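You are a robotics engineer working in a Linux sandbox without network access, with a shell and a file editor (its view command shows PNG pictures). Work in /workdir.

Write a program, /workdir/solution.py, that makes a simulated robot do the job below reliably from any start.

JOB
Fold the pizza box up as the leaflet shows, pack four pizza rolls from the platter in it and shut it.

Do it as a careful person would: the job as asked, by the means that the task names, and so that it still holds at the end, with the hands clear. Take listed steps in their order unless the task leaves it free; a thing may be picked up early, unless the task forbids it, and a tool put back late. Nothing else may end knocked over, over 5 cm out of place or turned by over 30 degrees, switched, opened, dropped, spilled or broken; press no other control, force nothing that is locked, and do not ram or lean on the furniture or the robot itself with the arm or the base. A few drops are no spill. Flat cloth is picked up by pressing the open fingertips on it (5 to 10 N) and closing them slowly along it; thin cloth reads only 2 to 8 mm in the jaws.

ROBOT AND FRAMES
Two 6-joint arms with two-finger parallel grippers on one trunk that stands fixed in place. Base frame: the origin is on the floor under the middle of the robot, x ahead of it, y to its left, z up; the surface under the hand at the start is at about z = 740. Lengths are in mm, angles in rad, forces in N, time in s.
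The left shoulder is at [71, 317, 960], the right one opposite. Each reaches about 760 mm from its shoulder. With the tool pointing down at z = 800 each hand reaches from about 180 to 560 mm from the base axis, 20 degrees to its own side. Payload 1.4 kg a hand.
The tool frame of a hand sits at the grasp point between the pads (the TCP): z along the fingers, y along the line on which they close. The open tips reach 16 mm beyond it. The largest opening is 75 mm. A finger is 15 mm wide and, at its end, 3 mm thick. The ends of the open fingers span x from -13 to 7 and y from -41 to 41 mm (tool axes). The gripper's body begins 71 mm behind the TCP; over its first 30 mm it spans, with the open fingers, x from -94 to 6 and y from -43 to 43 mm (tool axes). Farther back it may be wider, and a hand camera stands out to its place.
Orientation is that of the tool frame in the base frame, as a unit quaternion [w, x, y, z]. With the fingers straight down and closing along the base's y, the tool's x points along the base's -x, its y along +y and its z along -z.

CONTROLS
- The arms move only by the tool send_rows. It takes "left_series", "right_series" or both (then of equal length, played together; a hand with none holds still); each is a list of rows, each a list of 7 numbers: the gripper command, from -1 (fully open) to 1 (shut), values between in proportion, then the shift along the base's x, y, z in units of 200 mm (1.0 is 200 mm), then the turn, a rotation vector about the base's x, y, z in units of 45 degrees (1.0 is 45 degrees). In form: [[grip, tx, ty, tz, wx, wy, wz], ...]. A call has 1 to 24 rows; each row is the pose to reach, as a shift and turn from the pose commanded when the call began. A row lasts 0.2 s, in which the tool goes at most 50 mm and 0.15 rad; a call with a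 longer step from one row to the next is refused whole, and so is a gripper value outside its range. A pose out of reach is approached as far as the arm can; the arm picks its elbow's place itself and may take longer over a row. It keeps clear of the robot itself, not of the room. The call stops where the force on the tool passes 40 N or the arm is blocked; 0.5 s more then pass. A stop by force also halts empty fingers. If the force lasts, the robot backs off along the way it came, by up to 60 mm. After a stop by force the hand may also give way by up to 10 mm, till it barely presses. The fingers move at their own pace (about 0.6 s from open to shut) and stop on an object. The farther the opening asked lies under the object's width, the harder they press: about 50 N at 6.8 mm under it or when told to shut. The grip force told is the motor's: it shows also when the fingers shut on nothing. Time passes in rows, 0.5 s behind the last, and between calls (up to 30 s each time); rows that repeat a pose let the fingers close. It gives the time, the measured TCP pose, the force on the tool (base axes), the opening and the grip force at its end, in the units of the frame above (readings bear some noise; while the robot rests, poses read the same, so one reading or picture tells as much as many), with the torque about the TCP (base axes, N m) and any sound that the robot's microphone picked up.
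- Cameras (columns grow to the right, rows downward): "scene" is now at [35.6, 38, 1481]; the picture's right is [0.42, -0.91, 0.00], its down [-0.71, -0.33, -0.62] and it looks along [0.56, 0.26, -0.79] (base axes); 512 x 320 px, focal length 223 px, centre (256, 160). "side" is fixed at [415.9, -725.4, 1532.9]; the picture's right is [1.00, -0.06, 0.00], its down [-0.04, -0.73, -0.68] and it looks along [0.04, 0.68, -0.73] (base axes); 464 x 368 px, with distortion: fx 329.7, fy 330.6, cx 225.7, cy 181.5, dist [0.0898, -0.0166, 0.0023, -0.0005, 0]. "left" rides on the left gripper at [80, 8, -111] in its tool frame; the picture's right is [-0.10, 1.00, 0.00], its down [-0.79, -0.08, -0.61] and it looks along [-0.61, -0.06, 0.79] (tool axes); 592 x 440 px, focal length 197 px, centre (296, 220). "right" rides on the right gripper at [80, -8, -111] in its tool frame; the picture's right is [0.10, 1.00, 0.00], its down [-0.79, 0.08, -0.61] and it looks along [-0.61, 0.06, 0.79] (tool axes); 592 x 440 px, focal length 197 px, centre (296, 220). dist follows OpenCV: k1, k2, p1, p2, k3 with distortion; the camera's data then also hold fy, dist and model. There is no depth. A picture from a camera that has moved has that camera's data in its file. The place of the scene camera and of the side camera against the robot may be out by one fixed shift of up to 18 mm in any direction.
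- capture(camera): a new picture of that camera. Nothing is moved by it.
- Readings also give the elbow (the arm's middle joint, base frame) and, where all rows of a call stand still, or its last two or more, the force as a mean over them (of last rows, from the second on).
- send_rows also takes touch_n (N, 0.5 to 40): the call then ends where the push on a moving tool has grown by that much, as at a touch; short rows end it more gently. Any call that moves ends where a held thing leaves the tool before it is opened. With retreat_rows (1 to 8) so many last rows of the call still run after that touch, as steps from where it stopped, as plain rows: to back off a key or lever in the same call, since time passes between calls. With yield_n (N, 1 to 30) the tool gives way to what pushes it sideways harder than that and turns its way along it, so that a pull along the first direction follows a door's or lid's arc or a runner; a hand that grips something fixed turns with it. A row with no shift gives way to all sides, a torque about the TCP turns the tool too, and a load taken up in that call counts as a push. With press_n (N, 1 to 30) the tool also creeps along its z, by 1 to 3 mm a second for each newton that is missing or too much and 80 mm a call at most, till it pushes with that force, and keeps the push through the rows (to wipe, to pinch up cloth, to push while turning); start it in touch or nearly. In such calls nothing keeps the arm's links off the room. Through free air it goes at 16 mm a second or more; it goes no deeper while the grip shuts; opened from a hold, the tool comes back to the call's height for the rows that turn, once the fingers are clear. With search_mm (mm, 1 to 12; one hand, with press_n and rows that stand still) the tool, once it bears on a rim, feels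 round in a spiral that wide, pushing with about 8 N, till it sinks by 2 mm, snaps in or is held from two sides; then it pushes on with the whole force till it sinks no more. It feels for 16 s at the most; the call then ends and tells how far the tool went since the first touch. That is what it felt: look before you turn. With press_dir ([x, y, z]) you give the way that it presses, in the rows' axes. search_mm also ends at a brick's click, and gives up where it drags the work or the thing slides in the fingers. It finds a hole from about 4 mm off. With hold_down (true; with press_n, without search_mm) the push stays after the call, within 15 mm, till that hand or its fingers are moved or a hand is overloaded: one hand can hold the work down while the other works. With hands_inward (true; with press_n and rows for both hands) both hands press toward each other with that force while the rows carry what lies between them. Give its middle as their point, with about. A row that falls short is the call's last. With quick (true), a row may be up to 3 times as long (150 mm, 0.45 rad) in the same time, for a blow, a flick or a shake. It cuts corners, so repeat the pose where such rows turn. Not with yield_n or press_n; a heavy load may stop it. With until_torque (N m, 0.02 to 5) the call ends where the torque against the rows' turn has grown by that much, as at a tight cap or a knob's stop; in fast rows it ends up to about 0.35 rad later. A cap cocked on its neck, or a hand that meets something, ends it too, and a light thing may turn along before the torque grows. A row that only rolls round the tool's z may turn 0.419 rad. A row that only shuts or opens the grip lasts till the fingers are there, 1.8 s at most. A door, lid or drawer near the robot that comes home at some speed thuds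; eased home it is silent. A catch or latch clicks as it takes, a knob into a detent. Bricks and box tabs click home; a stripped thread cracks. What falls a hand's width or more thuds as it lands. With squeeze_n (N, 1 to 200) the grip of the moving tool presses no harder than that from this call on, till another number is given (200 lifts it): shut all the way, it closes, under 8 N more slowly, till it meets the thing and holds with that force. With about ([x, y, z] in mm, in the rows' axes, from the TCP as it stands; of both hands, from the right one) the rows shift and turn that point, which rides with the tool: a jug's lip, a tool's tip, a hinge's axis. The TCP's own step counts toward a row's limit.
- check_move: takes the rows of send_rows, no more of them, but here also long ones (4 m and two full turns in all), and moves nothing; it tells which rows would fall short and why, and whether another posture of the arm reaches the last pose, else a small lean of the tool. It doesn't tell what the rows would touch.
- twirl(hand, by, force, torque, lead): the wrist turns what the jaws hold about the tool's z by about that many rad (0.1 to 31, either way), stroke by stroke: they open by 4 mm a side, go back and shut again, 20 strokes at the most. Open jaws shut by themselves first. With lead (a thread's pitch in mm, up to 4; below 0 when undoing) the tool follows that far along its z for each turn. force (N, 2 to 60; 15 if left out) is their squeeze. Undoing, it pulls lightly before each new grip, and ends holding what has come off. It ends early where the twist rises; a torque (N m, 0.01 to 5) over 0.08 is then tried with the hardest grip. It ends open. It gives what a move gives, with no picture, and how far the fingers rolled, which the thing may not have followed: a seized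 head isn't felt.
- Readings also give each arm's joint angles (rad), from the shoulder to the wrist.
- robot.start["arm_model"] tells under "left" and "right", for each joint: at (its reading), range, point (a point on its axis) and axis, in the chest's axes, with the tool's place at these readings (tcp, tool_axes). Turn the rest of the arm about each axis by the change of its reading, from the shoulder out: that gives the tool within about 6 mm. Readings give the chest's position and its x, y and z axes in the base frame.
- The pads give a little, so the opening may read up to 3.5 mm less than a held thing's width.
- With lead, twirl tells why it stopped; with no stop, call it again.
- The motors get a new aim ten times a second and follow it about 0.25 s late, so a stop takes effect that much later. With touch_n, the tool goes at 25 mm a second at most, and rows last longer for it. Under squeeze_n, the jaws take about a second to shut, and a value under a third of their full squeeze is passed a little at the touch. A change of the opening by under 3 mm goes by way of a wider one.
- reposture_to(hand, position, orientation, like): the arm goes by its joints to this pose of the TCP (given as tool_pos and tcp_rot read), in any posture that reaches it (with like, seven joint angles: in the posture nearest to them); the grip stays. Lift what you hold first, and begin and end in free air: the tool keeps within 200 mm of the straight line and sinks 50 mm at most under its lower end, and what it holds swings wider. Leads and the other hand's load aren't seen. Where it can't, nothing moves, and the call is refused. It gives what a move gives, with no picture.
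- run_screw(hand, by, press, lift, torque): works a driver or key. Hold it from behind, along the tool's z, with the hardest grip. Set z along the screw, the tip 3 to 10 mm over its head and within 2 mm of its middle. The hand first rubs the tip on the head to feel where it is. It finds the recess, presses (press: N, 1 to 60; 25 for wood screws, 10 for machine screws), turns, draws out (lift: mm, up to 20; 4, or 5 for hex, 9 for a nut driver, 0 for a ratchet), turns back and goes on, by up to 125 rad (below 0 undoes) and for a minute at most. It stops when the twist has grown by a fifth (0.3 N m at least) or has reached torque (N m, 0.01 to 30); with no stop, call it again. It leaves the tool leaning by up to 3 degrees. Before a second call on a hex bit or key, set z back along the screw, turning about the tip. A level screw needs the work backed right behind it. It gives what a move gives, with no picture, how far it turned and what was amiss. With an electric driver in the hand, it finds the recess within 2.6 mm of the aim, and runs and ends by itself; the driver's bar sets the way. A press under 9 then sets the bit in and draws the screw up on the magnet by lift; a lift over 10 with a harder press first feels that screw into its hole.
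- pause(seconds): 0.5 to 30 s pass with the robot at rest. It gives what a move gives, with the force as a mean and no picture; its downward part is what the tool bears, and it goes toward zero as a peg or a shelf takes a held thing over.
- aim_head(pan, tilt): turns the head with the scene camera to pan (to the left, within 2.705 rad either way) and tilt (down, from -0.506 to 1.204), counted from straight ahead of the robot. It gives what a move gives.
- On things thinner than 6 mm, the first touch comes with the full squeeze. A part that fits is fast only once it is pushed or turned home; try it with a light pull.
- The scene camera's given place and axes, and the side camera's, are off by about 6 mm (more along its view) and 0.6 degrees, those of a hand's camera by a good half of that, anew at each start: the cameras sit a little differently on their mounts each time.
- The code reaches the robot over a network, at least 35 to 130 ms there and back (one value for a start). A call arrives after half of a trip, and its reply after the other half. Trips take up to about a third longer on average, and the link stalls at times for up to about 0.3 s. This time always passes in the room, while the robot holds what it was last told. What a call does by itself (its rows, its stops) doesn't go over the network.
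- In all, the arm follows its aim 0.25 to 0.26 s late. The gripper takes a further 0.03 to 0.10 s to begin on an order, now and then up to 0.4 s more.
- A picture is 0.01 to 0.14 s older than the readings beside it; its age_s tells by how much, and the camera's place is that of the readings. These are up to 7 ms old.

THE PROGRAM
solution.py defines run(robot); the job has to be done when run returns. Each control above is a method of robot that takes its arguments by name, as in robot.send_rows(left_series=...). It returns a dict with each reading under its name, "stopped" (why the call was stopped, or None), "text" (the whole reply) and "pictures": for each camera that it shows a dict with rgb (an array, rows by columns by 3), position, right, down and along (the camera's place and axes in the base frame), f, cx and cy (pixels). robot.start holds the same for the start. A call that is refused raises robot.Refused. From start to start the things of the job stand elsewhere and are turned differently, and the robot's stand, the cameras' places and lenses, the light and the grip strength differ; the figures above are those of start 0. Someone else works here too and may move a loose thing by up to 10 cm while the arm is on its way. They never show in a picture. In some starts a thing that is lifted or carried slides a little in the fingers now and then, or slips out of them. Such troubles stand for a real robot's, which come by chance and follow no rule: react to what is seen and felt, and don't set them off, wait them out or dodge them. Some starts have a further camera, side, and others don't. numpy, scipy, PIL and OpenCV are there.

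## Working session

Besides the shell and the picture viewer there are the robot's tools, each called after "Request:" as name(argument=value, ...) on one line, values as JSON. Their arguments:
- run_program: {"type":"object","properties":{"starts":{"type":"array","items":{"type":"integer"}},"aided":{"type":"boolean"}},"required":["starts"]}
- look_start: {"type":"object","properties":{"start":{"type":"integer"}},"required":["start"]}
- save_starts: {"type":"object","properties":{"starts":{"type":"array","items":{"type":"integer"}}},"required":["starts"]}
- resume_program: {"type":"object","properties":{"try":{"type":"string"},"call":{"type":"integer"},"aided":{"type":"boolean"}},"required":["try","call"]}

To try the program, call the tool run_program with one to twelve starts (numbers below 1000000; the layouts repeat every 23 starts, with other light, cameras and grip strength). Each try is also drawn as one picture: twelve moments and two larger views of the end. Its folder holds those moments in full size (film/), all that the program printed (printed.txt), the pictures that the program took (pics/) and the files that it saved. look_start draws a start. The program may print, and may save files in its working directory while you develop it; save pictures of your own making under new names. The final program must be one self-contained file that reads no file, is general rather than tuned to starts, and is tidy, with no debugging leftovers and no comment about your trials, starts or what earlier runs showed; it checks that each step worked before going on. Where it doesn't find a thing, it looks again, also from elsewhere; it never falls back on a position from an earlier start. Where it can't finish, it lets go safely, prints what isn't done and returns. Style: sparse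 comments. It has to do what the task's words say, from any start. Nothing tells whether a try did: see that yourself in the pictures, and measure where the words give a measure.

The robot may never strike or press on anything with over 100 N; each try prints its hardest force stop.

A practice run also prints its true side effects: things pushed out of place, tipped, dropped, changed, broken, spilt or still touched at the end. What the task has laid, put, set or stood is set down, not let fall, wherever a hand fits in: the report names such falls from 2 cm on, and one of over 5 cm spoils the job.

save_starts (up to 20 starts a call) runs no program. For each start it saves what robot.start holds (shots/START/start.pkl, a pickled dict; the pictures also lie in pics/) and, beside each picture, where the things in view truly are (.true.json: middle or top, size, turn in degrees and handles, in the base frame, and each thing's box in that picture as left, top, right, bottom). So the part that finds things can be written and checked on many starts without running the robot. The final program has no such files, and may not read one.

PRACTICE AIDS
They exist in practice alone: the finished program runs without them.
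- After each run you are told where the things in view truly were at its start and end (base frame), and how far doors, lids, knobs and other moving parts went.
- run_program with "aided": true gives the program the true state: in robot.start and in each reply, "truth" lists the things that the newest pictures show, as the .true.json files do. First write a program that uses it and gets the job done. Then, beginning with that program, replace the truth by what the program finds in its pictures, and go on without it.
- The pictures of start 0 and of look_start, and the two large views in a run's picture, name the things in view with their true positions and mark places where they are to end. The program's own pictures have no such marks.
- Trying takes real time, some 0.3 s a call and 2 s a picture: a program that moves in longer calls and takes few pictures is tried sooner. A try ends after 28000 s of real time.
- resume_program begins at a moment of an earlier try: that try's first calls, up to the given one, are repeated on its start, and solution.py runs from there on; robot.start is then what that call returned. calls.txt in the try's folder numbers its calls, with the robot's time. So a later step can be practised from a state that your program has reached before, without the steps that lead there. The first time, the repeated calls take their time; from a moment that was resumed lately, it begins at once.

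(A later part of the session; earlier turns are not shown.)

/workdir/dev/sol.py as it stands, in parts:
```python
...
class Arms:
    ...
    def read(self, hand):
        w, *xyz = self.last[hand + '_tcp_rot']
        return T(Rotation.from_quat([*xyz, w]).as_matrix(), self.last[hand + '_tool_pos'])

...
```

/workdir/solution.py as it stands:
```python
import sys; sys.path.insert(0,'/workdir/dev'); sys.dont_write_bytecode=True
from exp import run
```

Request:
run_program(starts=[106,104,105,108,107], aided=true)

```text
start 106: the program ran to its end; ended at 520 s after 330 calls; force stops 0; side effects: none; picture: runs/084_start106/film.png
truly, at the start (base frame, mm): pizza box middle [479.0, -61.0, 741.0], turned 171.0 degrees; pizza roll middle [419.0, 268.0, 754.0], turned -14.0 degrees; pizza box inside top [479.0, -62.0, 743.0], turned 171.0 degrees; pizza roll middle [513.0, 261.0, 754.0], turned 146.0 degrees; pizza roll middle [426.0, 354.0, 754.0], turned -94.0 degrees; pizza roll middle [519.0, 347.0, 754.0], turned 66.0 degrees; pizza box right side middle [365.0, -42.0, 741.0], turned to 0.0 degrees (shut 90.0, open 0.0); pizza box right front ear middle [384.0, 79.0, 741.0], turned to -0.0 degrees (shut 90.0, open 0.0); pizza box right back ear middle [346.0, -161.0, 741.0], turned to 0.0 degrees (shut 90.0, open 0.0); platter middle [469.0, 308.0, 745.0], turned -94.0 degrees; pizza box front wall middle [498.0, 59.0, 741.0], turned to -0.0 degrees (shut 90.0, open 0.0); pizza box back wall middle [460.0, -180.0, 741.0], turned to -0.0 degrees (shut 90.0, open 0.0); pizza box wall top middle [502.0, 86.0, 741.0], turned to -0.0 degrees (shut 90.0, open 0.0); pizza box right lid wing middle [336.0, -280.0, 741.0], turned to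 0.0 degrees (shut 90.0, open 0.0); pizza box inner wall middle [507.0, 112.0, 741.0], turned to 0.0 degrees (shut 90.0, open 0.0); pizza box lid middle [441.0, -294.0, 741.0], turned to 0.0 degrees (shut 90.0, open 0.0)
truly, at the end (base frame, mm): pizza box middle [376.0, -174.0, 741.0], turned -178.0 degrees; pizza roll middle [419.0, 268.0, 754.0], turned -14.0 degrees; pizza box inside top [376.0, -176.0, 743.0], turned -178.0 degrees; pizza roll middle [513.0, 261.0, 754.0], turned 146.0 degrees; pizza roll middle [426.0, 354.0, 754.0], turned -94.0 degrees; pizza roll middle [519.0, 347.0, 754.0], turned 66.0 degrees; pizza box lid flap middle [389.0, -521.0, 742.0], turned to 0.0 degrees (shut 90.0, open 0.0); pizza box right lid wing middle [279.0, -418.0, 742.0], turned to 0.6 degrees (shut 90.0, open 0.0); pizza box lid middle [385.0, -411.0, 741.0], turned to 0.0 degrees (shut 90.0, open 0.0); pizza box right back ear middle [315.0, -272.0, 766.0], turned to 86.4 degrees (shut 90.0, open 0.0); pizza box left lid wing middle [491.0, -410.0, 742.0], turned to 0.1 degrees (shut 90.0, open 0.0); pizza box back wall middle [381.0, -295.0, 741.0], turned to -0.0 degrees (shut 90.0, open 0.0); pizza box left back ear middle [445.0, -267.0, 766.0], turned to 86.1 degrees (shut 90.0, open 0.0)
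truly, parts that move: pizza box right side turns from 90 (shut) to 0 (open) degrees: 0 at the start, 0 to 135.6 on the way, 88.7 at the end; pizza box right front ear turns from 90 (shut) to 0 (open) degrees: -0 at the start, -1.7 to 161.1 on the way, 89.6 at the end; pizza box right back ear turns from 90 (shut) to 0 (open) degrees: 0 at the start, -1.8 to 161.7 on the way, 86.4 at the end; pizza box front wall turns from 90 (shut) to 0 (open) degrees: -0 at the start, -2.1 to 90.7 on the way, 89.5 at the end; pizza box back wall turns from 90 (shut) to 0 (open) degrees: -0 at the start, -1.7 to 7.2 on the way, -0 at the end; pizza box wall top turns from 90 (shut) to 0 (open) degrees: -0 at the start, -0 to 97.2 on the way, 80.5 at the end; pizza box right lid wing turns from 90 (shut) to 0 (open) degrees: 0 at the start, 0 to 0.6 on the way, 0.6 at the end; pizza box inner wall turns from 90 (shut) to 0 (open) degrees: 0 at the start, 0 to 110.1 on the way, 98.6 at the end

start 104: the program ran to its end; ended at 498 s after 321 calls; force stops 1, the hardest at 40 N; side effects: none; picture: runs/084_start104/film.png
truly, at the start (base frame, mm): pizza box middle [390.0, -195.0, 741.0], turned -178.0 degrees; pizza roll middle [379.0, 193.0, 754.0], turned -41.0 degrees; pizza box inside top [390.0, -197.0, 743.0], turned -178.0 degrees; pizza roll middle [506.0, 207.0, 754.0], turned -161.0 degrees; pizza roll middle [441.0, 264.0, 754.0], turned 119.0 degrees; pizza roll middle [444.0, 136.0, 754.0], turned 39.0 degrees; pizza box right front ear middle [270.0, -76.0, 741.0], turned to -0.0 degrees (shut 90.0, open 0.0); pizza box front wall middle [386.0, -74.0, 741.0], turned to -0.0 degrees (shut 90.0, open 0.0); pizza box wall top middle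 [385.0, -47.0, 741.0], turned to -0.0 degrees (shut 90.0, open 0.0); pizza box inner wall middle [384.0, -20.0, 741.0], turned to 0.0 degrees (shut 90.0, open 0.0); platter middle [443.0, 200.0, 745.0], turned -41.0 degrees; pizza box right side middle [274.0, -199.0, 741.0], turned to 0.0 degrees (shut 90.0, open 0.0); pizza box left front ear middle [501.0, -69.0, 741.0], turned to -0.0 degrees (shut 90.0, open 0.0); pizza box left side middle [505.0, -192.0, 741.0], turned to 0.0 degrees (shut 90.0, open 0.0); pizza box right back ear middle [278.0, -319.0, 741.0], turned to 0.0 degrees (shut 90.0, open 0.0); pizza box back wall middle [394.0, -316.0, 741.0], turned to -0.0 degrees (shut 90.0, open 0.0)
truly, at the end (base frame, mm): pizza box middle [387.0, -186.0, 741.0], turned 178.0 degrees; pizza roll middle [379.0, 193.0, 754.0], turned -41.0 degrees; pizza box inside top [387.0, -188.0, 743.0], turned 178.0 degrees; pizza roll middle [506.0, 207.0, 754.0], turned -161.0 degrees; pizza roll middle [441.0, 264.0, 754.0], turned 119.0 degrees; pizza roll middle [444.0, 136.0, 754.0], turned 39.0 degrees; pizza box lid flap middle [372.0, -533.0, 741.0], turned to 0.0 degrees (shut 90.0, open 0.0); pizza box right lid wing middle [271.0, -421.0, 742.0], turned to 0.4 degrees (shut 90.0, open 0.0); pizza box lid middle [377.0, -422.0, 742.0], turned to -0.1 degrees (shut 90.0, open 0.0); pizza box left lid wing middle [483.0, -430.0, 742.0], turned to 0.2 degrees (shut 90.0, open 0.0); pizza box right back ear middle [319.0, -279.0, 766.0], turned to 85.6 degrees (shut 90.0, open 0.0); pizza box back wall middle [382.0, -307.0, 742.0], turned to 0.1 degrees (shut 90.0, open 0.0); pizza box left back ear middle [448.0, -284.0, 766.0], turned to 85.9 degrees (shut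 90.0, open 0.0)
truly, parts that move: pizza box right front ear turns from 90 (shut) to 0 (open) degrees: -0 at the start, -2.2 to 161.2 on the way, 89.6 at the end; pizza box front wall turns from 90 (shut) to 0 (open) degrees: -0 at the start, -2.1 to 90.7 on the way, 89.5 at the end; pizza box wall top turns from 90 (shut) to 0 (open) degrees: -0 at the start, -0.1 to 98.1 on the way, 79.7 at the end; pizza box inner wall turns from 90 (shut) to 0 (open) degrees: 0 at the start, 0 to 110.9 on the way, 99.3 at the end; pizza box right side turns from 90 (shut) to 0 (open) degrees: 0 at the start, 0 to 135.8 on the way, 89.9 at the end; pizza box left front ear turns from 90 (shut) to 0 (open) degrees: -0 at the start, -10.6 to 160.9 on the way, 89.6 at the end; pizza box left side turns from 90 (shut) to 0 (open) degrees: 0 at the start, 0 to 141.1 on the way, 88.8 at the end; pizza box right back ear turns from 90 (shut) to 0 (open) degrees: 0 at the start, -2.1 to 161.2 on the way, 85.6 at the end

start 105: the program ran to its end; ended at 531 s after 354 calls; force stops 1, the hardest at 40 N; side effects: none; picture: runs/084_start105/film.png
truly, at the start (base frame, mm): pizza box middle [450.0, -240.0, 741.0], turned 159.0 degrees; pizza roll middle [552.0, 173.0, 754.0], turned -51.0 degrees; pizza box inside top [449.0, -242.0, 743.0], turned 159.0 degrees; pizza roll middle [626.0, 232.0, 754.0], turned 109.0 degrees; pizza roll middle [606.0, 106.0, 754.0], turned 29.0 degrees; pizza roll middle [680.0, 165.0, 754.0], turned -171.0 degrees; pizza box right side middle [341.0, -199.0, 741.0], turned to 0.0 degrees (shut 90.0, open 0.0); pizza box right front ear middle [385.0, -85.0, 741.0], turned to -0.0 degrees (shut 90.0, open 0.0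); pizza box right back ear middle [299.0, -312.0, 741.0], turned to 0.0 degrees (shut 90.0, open 0.0); pizza box front wall middle [493.0, -127.0, 741.0], turned to -0.0 degrees (shut 90.0, open 0.0); pizza box wall top middle [502.0, -102.0, 741.0], turned to -0.0 degrees (shut 90.0, open 0.0); pizza box back wall middle [407.0, -353.0, 741.0], turned to -0.0 degrees (shut 90.0, open 0.0); pizza box inner wall middle [512.0, -77.0, 741.0], turned to 0.0 degrees (shut 90.0, open 0.0); pizza box left side middle [558.0, -281.0, 741.0], turned to 0.0 degrees (shut 90.0, open 0.0); pizza box left front ear middle [601.0, -167.0, 741.0], turned to -0.0 degrees (shut 90.0, open 0.0); pizza box right lid wing middle [265.0, -426.0, 741.0], turned to 0.0 degrees (shut 90.0, open 0.0)
truly, at the end (base frame, mm): pizza box middle [396.0, -203.0, 741.0], turned 174.0 degrees; pizza roll middle [552.0, 173.0, 754.0], turned -51.0 degrees; pizza box inside top [396.0, -204.0, 743.0], turned 174.0 degrees; pizza roll middle [626.0, 232.0, 754.0], turned 109.0 degrees; pizza roll middle [606.0, 106.0, 754.0], turned 29.0 degrees; pizza roll middle [680.0, 165.0, 754.0], turned -171.0 degrees; pizza box lid flap middle [363.0, -548.0, 742.0], turned to 0.1 degrees (shut 90.0, open 0.0); pizza box right lid wing middle [268.0, -431.0, 742.0], turned to -0.0 degrees (shut 90.0, open 0.0); pizza box lid middle [373.0, -438.0, 742.0], turned to -0.0 degrees (shut 90.0, open 0.0); pizza box left lid wing middle [478.0, -451.0, 742.0], turned to 0.1 degrees (shut 90.0, open 0.0); pizza box right back ear middle [322.0, -292.0, 765.0], turned to 84.6 degrees (shut 90.0, open 0.0); pizza box back wall middle [384.0, -323.0, 742.0], turned to 0.0 degrees (shut 90.0, open 0.0); pizza box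 left back ear middle [452.0, -304.0, 766.0], turned to 85.7 degrees (shut 90.0, open 0.0)
truly, parts that move: pizza box right side turns from 90 (shut) to 0 (open) degrees: 0 at the start, 0 to 135.6 on the way, 89.9 at the end; pizza box right front ear turns from 90 (shut) to 0 (open) degrees: -0 at the start, -1.8 to 161.3 on the way, 89.6 at the end; pizza box right back ear turns from 90 (shut) to 0 (open) degrees: 0 at the start, -1.7 to 159.9 on the way, 84.6 at the end; pizza box front wall turns from 90 (shut) to 0 (open) degrees: -0 at the start, -1.1 to 91.2 on the way, 89.5 at the end; pizza box wall top turns from 90 (shut) to 0 (open) degrees: -0 at the start, -0.1 to 98.1 on the way, 79.4 at the end; pizza box back wall turns from 90 (shut) to 0 (open) degrees: -0 at the start, -2.2 to 6.2 on the way, 0 at the end; pizza box inner wall turns from 90 (shut) to 0 (open) degrees: 0 at the start, 0 to 108.8 on the way, 99.6 at the end; pizza box left side turns from 90 (shut) to 0 (open) degrees: 0 at the start, 0 to 141.7 on the way, 88.8 at the end

start 108: the program ran to its end; ended at 541 s after 340 calls; force stops 1, the hardest at 40 N; side effects: none; picture: runs/084_start108/film.png
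truly, at the start (base frame, mm): pizza box middle [450.0, -257.0, 741.0], turned -169.0 degrees; pizza roll middle [366.0, 204.0, 754.0], turned -19.0 degrees; pizza box inside top [450.0, -259.0, 743.0], turned -169.0 degrees; pizza roll middle [383.0, 119.0, 754.0], turned -99.0 degrees; pizza roll middle [475.0, 138.0, 754.0], turned 101.0 degrees; pizza roll middle [458.0, 222.0, 754.0], turned -179.0 degrees; pizza box right front ear middle [313.0, -159.0, 741.0], turned to -0.0 degrees (shut 90.0, open 0.0); pizza box front wall middle [427.0, -139.0, 741.0], turned to -0.0 degrees (shut 90.0, open 0.0); pizza box wall top middle [422.0, -112.0, 741.0], turned to -0.0 degrees (shut 90.0, open 0.0); pizza box inner wall middle [417.0, -85.0, 741.0], turned to 0.0 degrees (shut 90.0, open 0.0); pizza box right side middle [336.0, -279.0, 741.0], turned to 0.0 degrees (shut 90.0, open 0.0); pizza box left front ear middle [540.0, -115.0, 741.0], turned to -0.0 degrees (shut 90.0, open 0.0); pizza box left side middle [563.0, -236.0, 741.0], turned to 0.0 degrees (shut 90.0, open 0.0); pizza box right back ear middle [359.0, -397.0, 741.0], turned to 0.0 degrees (shut 90.0, open 0.0); pizza box back wall middle [473.0, -376.0, 741.0], turned to -0.0 degrees (shut 90.0, open 0.0); pizza box left back ear middle [586.0, -354.0, 741.0], turned to 0.0 degrees (shut 90.0, open 0.0)
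truly, at the end (base frame, mm): pizza box middle [394.0, -191.0, 741.0], turned -180.0 degrees; pizza roll middle [366.0, 204.0, 754.0], turned -19.0 degrees; pizza box inside top [394.0, -193.0, 743.0], turned -180.0 degrees; pizza roll middle [383.0, 119.0, 754.0], turned -99.0 degrees; pizza roll middle [475.0, 138.0, 754.0], turned 101.0 degrees; pizza roll middle [458.0, 222.0, 754.0], turned -179.0 degrees; pizza box lid flap middle [395.0, -539.0, 741.0], turned to 0.0 degrees (shut 90.0, open 0.0); pizza box right lid wing middle [289.0, -431.0, 742.0], turned to 0.7 degrees (shut 90.0, open 0.0); pizza box lid middle [395.0, -428.0, 742.0], turned to -0.1 degrees (shut 90.0, open 0.0); pizza box right back ear middle [330.0, -286.0, 766.0], turned to 86.2 degrees (shut 90.0, open 0.0); pizza box left lid wing middle [501.0, -430.0, 742.0], turned to 0.1 degrees (shut 90.0, open 0.0); pizza box back wall middle [395.0, -312.0, 742.0], turned to 0.1 degrees (shut 90.0, open 0.0); pizza box left back ear middle [460.0, -286.0, 766.0], turned to 86.2 degrees (shut 90.0, open 0.0)
truly, parts that move: pizza box right front ear turns from 90 (shut) to 0 (open) degrees: -0 at the start, -15 to 161.6 on the way, 89.6 at the end; pizza box front wall turns from 90 (shut) to 0 (open) degrees: -0 at the start, -2.2 to 90.8 on the way, 89.5 at the end; pizza box wall top turns from 90 (shut) to 0 (open) degrees: -0 at the start, -0.1 to 97.7 on the way, 79.2 at the end; pizza box inner wall turns from 90 (shut) to 0 (open) degrees: 0 at the start, 0 to 110.5 on the way, 99.8 at the end; pizza box right side turns from 90 (shut) to 0 (open) degrees: 0 at the start, 0 to 141.7 on the way, 89.8 at the end; pizza box left front ear turns from 90 (shut) to 0 (open) degrees: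 -0 at the start, -11.2 to 160.5 on the way, 89.6 at the end; pizza box left side turns from 90 (shut) to 0 (open) degrees: 0 at the start, 0 to 141.4 on the way, 88.8 at the end; pizza box right back ear turns from 90 (shut) to 0 (open) degrees: 0 at the start, -15 to 161.7 on the way, 86.2 at the end

start 107: the program ran to its end; ended at 462 s after 295 calls; force stops 0; side effects: none; picture: runs/084_start107/film.png
truly, at the start (base frame, mm): pizza box middle [359.0, -200.0, 741.0], turned -159.0 degrees; pizza roll middle [415.0, 156.0, 754.0], turned -90.0 degrees; pizza box inside top [360.0, -202.0, 743.0], turned -159.0 degrees; pizza roll middle [385.0, 237.0, 754.0], turned -10.0 degrees; pizza roll middle [503.0, 188.0, 754.0], turned 110.0 degrees; pizza roll middle [473.0, 269.0, 754.0], turned -170.0 degrees; platter middle [444.0, 213.0, 745.0], turned 110.0 degrees; pizza box wall top middle [305.0, -62.0, 741.0], turned to -0.0 degrees (shut 90.0, open 0.0); pizza box inner wall middle [295.0, -37.0, 741.0], turned to 0.0 degrees (shut 90.0, open 0.0); pizza box front wall middle [315.0, -88.0, 741.0], turned to -0.0 degrees (shut 90.0, open 0.0); pizza box right front ear middle [207.0, -129.0, 741.0], turned to -0.0 degrees (shut 90.0, open 0.0); pizza box left front ear middle [422.0, -44.0, 741.0], turned to -0.0 degrees (shut 90.0, open 0.0); pizza box right side middle [251.0, -243.0, 741.0], turned to 0.0 degrees (shut 90.0, open 0.0); pizza box left side middle [467.0, -158.0, 741.0], turned to 0.0 degrees (shut 90.0, open 0.0); pizza box back wall middle [403.0, -313.0, 741.0], turned to -0.0 degrees (shut 90.0, open 0.0); pizza box right back ear middle [295.0, -354.0, 741.0], turned to 0.0 degrees (shut 90.0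, open 0.0)
truly, at the end (base frame, mm): pizza box middle [399.0, -186.0, 741.0], turned 180.0 degrees; pizza roll middle [415.0, 156.0, 754.0], turned -90.0 degrees; pizza box inside top [399.0, -188.0, 743.0], turned 180.0 degrees; pizza roll middle [385.0, 237.0, 754.0], turned -10.0 degrees; pizza roll middle [503.0, 188.0, 754.0], turned 110.0 degrees; pizza roll middle [473.0, 269.0, 754.0], turned -170.0 degrees; pizza box lid flap middle [397.0, -534.0, 742.0], turned to 0.0 degrees (shut 90.0, open 0.0); pizza box right lid wing middle [292.0, -425.0, 742.0], turned to 0.1 degrees (shut 90.0, open 0.0); pizza box lid middle [398.0, -423.0, 742.0], turned to -0.1 degrees (shut 90.0, open 0.0); pizza box right back ear middle [334.0, -281.0, 765.0], turned to 86.1 degrees (shut 90.0, open 0.0); pizza box left lid wing middle [504.0, -427.0, 742.0], turned to 0.1 degrees (shut 90.0, open 0.0); pizza box back wall middle [399.0, -307.0, 742.0], turned to 0.0 degrees (shut 90.0, open 0.0); pizza box left back ear middle [464.0, -282.0, 766.0], turned to 85.9 degrees (shut 90.0, open 0.0)
truly, parts that move: pizza box wall top turns from 90 (shut) to 0 (open) degrees: -0 at the start, -0.1 to 97.6 on the way, 79.4 at the end; pizza box inner wall turns from 90 (shut) to 0 (open) degrees: 0 at the start, 0 to 108.7 on the way, 99.6 at the end; pizza box front wall turns from 90 (shut) to 0 (open) degrees: -0 at the start, -1.6 to 90.9 on the way, 89.5 at the end; pizza box right front ear turns from 90 (shut) to 0 (open) degrees: -0 at the start, -2.4 to 161.1 on the way, 89.6 at the end; pizza box left front ear turns from 90 (shut) to 0 (open) degrees: -0 at the start, -4.8 to 159 on the way, 89.6 at the end; pizza box right side turns from 90 (shut) to 0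 (open) degrees: 0 at the start, 0 to 136 on the way, 90 at the end; pizza box left side turns from 90 (shut) to 0 (open) degrees: 0 at the start, 0 to 137.8 on the way, 88.8 at the end; pizza box back wall turns from 90 (shut) to 0 (open) degrees: -0 at the start, -2.3 to 7.1 on the way, 0 at the end
```

```bash
cd /workdir; for s in 106 104 105 108 107; do echo == $s $(grep variant runs/084_start$s/out.txt); sed -n '/MARK front/,$p' runs/084_start$s/out.txt | sed 's/ \(fBE\|nBE\|fFE\|nFE\|fS\|nS\)=[0-9-]*//g' | grep -v "held thing" | cut -c1-170; done
```

```text
== 106 variant 2
MARK front 176 t308 box[ 386 -171  742],0,0
 188 t325 shift  | box[ 381 -183  741],0,0
While trying to lock the front wall: the inner wall did not come down.
   at 242 roll_front:1683<front:1731<attempt:1987
  look 34 r look_around:1116<find [65, 66, 68, 69, 66, 70] n84 s0.75 hand[-0.9 -0.9 -1.7] box[-6.6  3.3 -0.5] nS:89/81 IW:30/38 nFE:83/88 WT:48/55 FW:67/52 
  look 35 r look:1104<approach<roll_front [133] n145 s0.86 hand[0.6 0.6 1.6] box[-1.1  1.5  0.3] nS:88/81 WT:48/55 IW:30/38 FW:67/52 nFE:83/88 
 308 t489 seat True | box[ 377 -174  742],2,0 FW=90 IW=100 WT=79
 310 t490 roll_front  | box[ 377 -174  742],2,0 FW=90 IW=100 WT=79
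   > 326 512.5 press_tabs:1723<front r ['heard: click, click']
 327 t514 press_tabs -1 True | box[ 376 -174  741],2,0 FW=90 IW=99 WT=80
MARK end 328 t514 box[ 376 -174  741],2,0 FW=90 IW=99 WT=80
END 330 520.0 box[ 376 -174  741],2,0 FW=90 IW=99 WT=80
== 104 variant 0
MARK front 194 t334 box[ 380 -188  742],-1,0
While trying to lock the front wall: the inner wall did not come down.
   at 251 roll_front:1683<front:1731<attempt:1987
  look 36 r look_around:1116<find [81, 93, 77, 90, 74, 93, 23, 62, -4, 65, 21, 59, -7, 62] n148 s0.58 hand[ 1.  -0.4  1. ] box[ 3.7 25.7 -0.9] WT:49/70 IW:30/108 nFE:84/9
  look 37 r look:1104<approach<roll_front [132, 125, 126, 134, 132, 23, 131, 13, 131, 9, 131] n177 s0.67 hand[-1.3  0.7 -1. ] box[-1.4  0.2 -0.1] WT:49/70 FW:79/90 IW:31/
  look 38 l roll_front:1659<front [41, 57, 124, 72, 125] n143 s0.79 hand[ 3.9 -0.4  0.3] box[-0.7  0.1  0.2] WT:48/70 nFE:84/90 FW:19/90 IW:30/108 fFE:83/90 
   > 311 480.3 seat:1704<roll_front<front l ['heard: click, click']
 313 t482 seat True | box[ 387 -186  742],-2,0 FW=90 IW=99 WT=80
 315 t485 roll_front  | box[ 387 -186  741],-2,0 FW=90 IW=99 WT=80
MARK end 319 t493 box[ 387 -186  741],-2,0 FW=90 IW=99 WT=80
END 321 498.1 box[ 387 -186  741],-2,0 FW=90 IW=99 WT=80
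== 105 variant 0
MARK front 221 t355 box[ 392 -202  742],-2,0
While trying to lock the front wall: the inner wall did not come down.
   at 277 roll_front:1683<front:1731<attempt:1987
  look 40 r look_around:1116<find [87, 90, 88, 92, 88, 91, -47, 60, -38, 66, -50, 66, -62, 66] n140 s0.59 hand[-0.3  0.2 -0. ] box[ 0.7 24.9  0.2] WT:48/76 IW:30/103 FW:7
  look 41 r look:1104<approach<shift [145, 140, 131] n177 s0.74 hand[0.4 0.5 0.1] box[0.2 0.7 0.3] nFE:83/90 WT:48/76 IW:30/103 FW:79/90 fFE:83/90 
  look 42 r look:1104<shift<settle [141, 142, 128] n172 s0.74 hand[-0.4  0.1  0.1] box[-1.2 -2.1 -1.2] nFE:83/90 WT:49/77 IW:30/102 FW:80/90 fFE:83/90 
 297 t456 shift  | box[ 393 -199  741],-3,0 FW=90 IW=102 WT=77
  look 43 r look:1104<approach<roll_front [161, 168] n186 s0.85 hand[-1.6 -0.3 -1. ] box[-0.6 -1.3 -0.4] WT:50/77 FW:77/90 nFE:83/90 IW:32/102 fFE:83/90 
  look 44 l roll_front:1659<front [73, 133, 79, 130, 75, 157] n176 s0.82 hand[ 1.2  0.7 -0.5] box[-0.3 -0.8 -1.9] nFE:82/90 WT:50/77 FW:107/90 IW:32/102 fFE:83/90 
   > 345 514.6 seat:1704<roll_front<front l ['heard: click, click']
 347 t516 seat True | box[ 396 -203  743],-6,1 FW=90 IW=100 WT=79
 349 t519 roll_front  | box[ 396 -203  741],-6,0 FW=90 IW=100 WT=79
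MARK end 352 t525 box[ 396 -203  741],-6,0 FW=90 IW=100 WT=79
END 354 531.1 box[ 396 -203  741],-6,0 FW=90 IW=100 WT=79
== 108 variant 2
MARK front 220 t384 box[ 391 -181  742],0,0
While trying to lock the front wall: the inner wall did not come down.
   at 271 roll_front:1683<front:1731<attempt:1987
  look 40 r look_around:1116<find [114, 132, 109, 126, 111, 129] n158 s0.75 hand[-0.4  0.5 -0.6] box[-10.   -1.1   0. ] nS:88/84 IW:30/33 nFE:84/88 WT:48/53 FW:57/48 
  look 42 r look:1104<shift<settle [161, 160, 158] n180 s0.83 hand[ 0.1  0.1 -0.1] box[-1.4  1.   0.3] nFE:84/88 FW:57/48 WT:48/53 
 290 t471 shift  | box[ 392 -191  741],0,0 FW=48 IW=33 WT=53
  look 44 l roll_front:1659<front [46, 41, 42, -27, 47, -9, 47, -11, 47, -26, 47] n70 s0.61 hand[0.3 0.3 0.7] box[ 0.  -0.2 -0.5] FW:54/48 nFE:84/88 LOST
   > 331 524.9 seat:1704<roll_front<front l ['heard: click, click']
 333 t527 seat True | box[ 394 -191  742],0,0 FW=90 IW=100 WT=79
 335 t529 roll_front  | box[ 394 -191  741],0,0 FW=90 IW=100 WT=79
MARK end 338 t535 box[ 394 -191  741],0,0 FW=90 IW=100 WT=79
END 340 541.0 box[ 394 -191  741],0,0 FW=90 IW=100 WT=79
== 107 variant 0
MARK front 191 t317 box[ 397 -187  742],0,0
While trying to lock the front wall: the inner wall did not come down.
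   at 244 roll_front:1683<front:1731<attempt:1987
  look 36 r look_around:1116<find [86, 95, 87, 94, 84, 91, 22, 66, -6, 64, 25, 68, 4, 70] n146 s0.59 hand[1.9 0.8 2.3] box[ 2.6 21.6 -0.3] WT:48/76 IW:30/103 nFE:83/90 FW
  look 37 r look:1104<approach<roll_front [133, 134, 133, 133, 136, 37, 138, 42, 136, 36, 138] n178 s0.69 hand[-1.3  0.4 -1. ] box[-1.  -2.1  0.1] WT:48/76 FW:79/90 IW:30
  look 38 l roll_front:1659<front [78, 74, 122] n132 s0.87 hand[ 3.9 -2.5  0.2] box[-0.6  0.5 -0.3] WT:48/76 FW:20/90 nFE:83/90 IW:30/103 fFE:83/90 
   > 286 445.7 seat:1704<roll_front<front l ['heard: click, click']
 288 t448 seat True | box[ 399 -186  742],0,0 FW=90 IW=100 WT=79
 290 t450 roll_front  | box[ 399 -186  741],0,0 FW=90 IW=100 WT=79
MARK end 293 t457 box[ 399 -186  741],0,0 FW=90 IW=100 WT=79
END 295 462.3 box[ 399 -186  741],0,0 FW=90 IW=100 WT=79
```

```bash
cd /workdir; for s in 106 104 105 108 107; do echo == $s; grep -E " (seat|press_tabs):" runs/084_start$s/trace.txt | sed 's/ \(fBE\|nBE\|fFE\|nFE\|fS\|nS\)=[0-9-]*//g; s/<roll_front<front//; s/ t[0-9.]* / /' | cut -c1-125 | tail -$([ $s = 106 ] && echo 18 || echo 7); done; grep -h "stopped" runs/084_start*/out.txt | grep -v "held thing" | cut -c1-150
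```

```text
== 106
298 seat:1694 l2 [84.4 -7.3 23.2] g15.2/32 F[ 0. -1.  0.] box[ 379 -177  742],1,1 FW=89 IW=85 WT=81 
299 seat:1695 l2 [84.4 -7.3 23.2] g15.2/31 F[-0. -1.  0.] box[ 379 -177  742],1,1 FW=89 IW=85 WT=81 
300 seat:1699 l1 [84.4 -8.  22.1] g10.8/38 F[-2. -1. -1.] box[ 379 -179  742],1,0 FW=89 IW=104 WT=71 
301 seat:1704 l2 [84.6 -9.6 23.9] g11.0/30 F[12.  7.  2.] box[ 380 -178  743],0,1 FW=91 IW=106 WT=69 
302 seat:1704 l1 [ 83.8 -10.9  23.9] g11.0/29 F[10.  5.  3.] box[ 381 -179  743],0,1 FW=91 IW=108 WT=68 
303 seat:1704 l1 [ 84.  -10.9  22.6] g11.0/30 F[7. 3. 3.] box[ 381 -180  742],0,0 FW=90 IW=110 WT=70 
304 seat:1704 l1 [ 83.2 -10.8  21.3] g12.2/29 F[ 1. -1.  6.] box[ 381 -181  741],0,0 FW=90 IW=105 WT=75 
305 seat:1704 l1 [85.  -8.5 20.9] g12.7/31 F[6. 1. 6.] box[ 380 -180  741],0,0 FW=90 IW=104 WT=77 
306 seat:1704 l1 [86.8 -5.7 20.6] g12.9/32 F[8. 4. 9.] box[ 379 -179  741],1,0 FW=90 IW=103 WT=77 
307 seat:1705 l1 [98.2 -1.1 22.3] g29.9/1 F[-2. -1.  1.] box[ 377 -174  742],2,0 FW=90 IW=100 WT=79 
308 seat:1706 l3 [82.4 -9.  89.2] g29.9/0 F[-6. -4.  1.] box[ 377 -174  742],2,0 FW=90 IW=100 WT=79 
324 press_tabs:1723<front r1 [94.5 -1.4 53.7] g0.0/44 F[ 0. -1.  1.] box[ 376 -174  741],2,0 FW=90 IW=101 WT=78 
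325 press_tabs:1723<front r1 [93.5 -1.9 52.8] g0.0/43 F[-0.  0.  6.] box[ 376 -174  741],2,0 FW=90 IW=99 WT=80 
326 press_tabs:1723<front r1 [93.  -2.5 52.1] g0.0/43 F[-1.  3. 12.] box[ 376 -174  741],2,0 FW=90 IW=99 WT=80 heard: click, 
327 press_tabs:1724<front r2 [93.2  1.2 92.9] g0.0/43 F[-0.  1. -2.] box[ 376 -174  741],2,0 FW=90 IW=99 WT=80 
== 104
307 seat:1694 l2 [ 86.  -10.8  27.5] g13.2/9 F[-0. -1.  0.] box[ 386 -186  741],-2,0 FW=90 IW=97 WT=73 
308 seat:1695 l2 [ 87.6 -10.2  27.6] g8.9/31 F[ 3.  4. -0.] box[ 386 -186  742],-2,0 FW=90 IW=111 WT=69 
309 seat:1704 l1 [86.6 -9.9 27.3] g9.6/31 F[6. 3. 1.] box[ 387 -187  742],-3,0 FW=90 IW=107 WT=74 
310 seat:1704 l1 [ 86.7 -10.6  26.6] g11.0/33 F[6. 2. 1.] box[ 388 -187  742],-3,0 FW=90 IW=101 WT=79 
311 seat:1704 l1 [87.9 -9.1 26.4] g11.5/32 F[4. 2. 3.] box[ 388 -187  742],-3,0 FW=90 IW=100 WT=80 heard: click, click 
312 seat:1705 l1 [95.8 -4.3 27.5] g29.8/0 F[-3. -2. -1.] box[ 387 -186  742],-3,0 FW=90 IW=99 WT=80 
313 seat:1706 l2 [88.5 -8.5 94.3] g29.5/0 F[-8. -6.  0.] box[ 387 -186  742],-2,0 FW=90 IW=99 WT=80 
== 105
343 seat:1694 l2 [ 89.5 -12.2  23.9] g12.2/0 F[-0. -0. -0.] box[ 393 -202  742],-5,0 FW=90 IW=100 WT=79 
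344 seat:1695 l2 [ 89.6 -12.1  24. ] g8.8/35 F[-2. -0. -0.] box[ 393 -202  742],-5,0 FW=90 IW=101 WT=79 
345 seat:1704 l1 [ 86.6 -14.3  25.1] g9.1/38 F[ 1. -3.  1.] box[ 396 -203  743],-6,1 FW=90 IW=101 WT=80 heard: click, click 
346 seat:1705 l1 [ 90.  -11.   23.4] g30.2/0 F[-3. -3. -1.] box[ 396 -203  743],-6,1 FW=90 IW=100 WT=79 
347 seat:1706 l2 [88.1 -9.4 84.9] g30.2/0 F[-6. -5.  0.] box[ 396 -203  743],-6,1 FW=90 IW=100 WT=79 
== 108
327 seat:1694 l2 [88.4 -7.7 20.4] g15.0/31 F[0. 0. 6.] box[ 392 -192  741],0,0 FW=89 IW=89 WT=78 
328 seat:1695 l2 [88.4 -7.7 20.5] g14.8/31 F[2. 0. 6.] box[ 392 -192  741],0,0 FW=89 IW=90 WT=78 
329 seat:1699 l3 [90.4 -8.5 24.2] g9.2/43 F[ 0. -1.  2.] box[ 393 -190  742],1,0 FW=90 IW=110 WT=70 
330 seat:1704 l2 [89.7 -8.9 21.9] g9.3/28 F[10.  5.  4.] box[ 394 -191  741],1,0 FW=90 IW=104 WT=76 
331 seat:1704 l1 [ 88.8 -10.1  21.2] g10.3/34 F[11.  6.  4.] box[ 394 -191  741],0,0 FW=90 IW=101 WT=80 heard: click, click 
332 seat:1705 l1 [90.7 -7.5 19. ] g30.2/0 F[-10.  -7.  -3.] box[ 394 -191  742],0,0 FW=90 IW=100 WT=79 
333 seat:1706 l2 [86.7 -6.7 82.9] g30.2/0 F[ 3.  3. -0.] box[ 394 -191  742],0,0 FW=90 IW=100 WT=79 
== 107
284 seat:1694 l2 [89.5 -5.  16.1] g11.9/0 F[-1. -1. -1.] box[ 399 -186  742],0,0 FW=90 IW=100 WT=79 
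285 seat:1695 l2 [89.  -5.  16.1] g8.8/34 F[-3. -2.  1.] box[ 399 -186  742],0,0 FW=90 IW=101 WT=80 
286 seat:1704 l1 [87.2 -4.9 15.2] g8.8/34 F[9. 6. 3.] box[ 399 -186  742],0,0 FW=90 IW=101 WT=80 heard: click, click 
287 seat:1705 l1 [91.5 -3.7 15.5] g29.9/0 F[ 2.  1. -0.] box[ 400 -186  742],0,0 FW=90 IW=100 WT=79 
288 seat:1706 l2 [87.5 -4.9 79.3] g29.9/0 F[-2. -0. -1.] box[ 399 -186  742],0,0 FW=90 IW=100 WT=79 
   > 80 161.8 pinch:1354<fold<sides r ['stopped in row 5 (right hand): the force on the tool passed its limit at 40 N (the readings are from after the
   > 70 123.1 pinch:1354<fold<sides r ['stopped in row 5 (right hand): the arm was blocked (hand on something outside); the commanded pose is now the 
   > 74 144.2 pinch:1354<fold<sides r ['stopped in row 5 (right hand): the arm was blocked (hand on something outside); the commanded pose is now the 
   > 21 39.8 pinch:1354<fold<sides r ['stopped in row 5 (right hand): the force on the tool passed its limit at 40 N (the readings are from after the 
   > 87 164.0 pinch:1354<fold<sides r ['stopped in row 5 (right hand): the arm was blocked (hand on something outside); the commanded pose is now the 
```

```bash
cd /workdir && dev/cfg troubles=3 && dev/mk final && wc -l solution.py && head -30 solution.py && python3 -c "import ast;ast.parse(open('solution.py').read())" && ls runs | tail -5
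```

```text
2010 solution.py
"""Folds a pizza box from its flat blank, packs four rolls in it and shuts it.

Lengths are in mm. The box frame stands on the table under the middle of the base panel, X toward
the front wall and Y toward the near side. In panel names n is near and f is far; S is a side,
FE and BE are ears, FW, WT and IW make the front wall, BW is the back wall, W a wing, FL the flap.
"""
import copy
import re
from itertools import product

import cv2
import numpy as np
from scipy.ndimage import map_coordinates
from scipy.spatial.transform import Rotation

HANDS = LEFT, RIGHT = 'left', 'right'
TABLE = 740
UP = np.array([0, 0, 1.])
DOWN = np.diag([-1., 1, -1])
rad, norm = np.radians, np.linalg.norm


class Stuck(Exception):
    """A step cannot go on as things stand."""


# ---- Rigid motions

def rotv(w):
    angle = np.sqrt(np.dot(w, w))
084_start104
084_start105
084_start106
084_start107
084_start108
```

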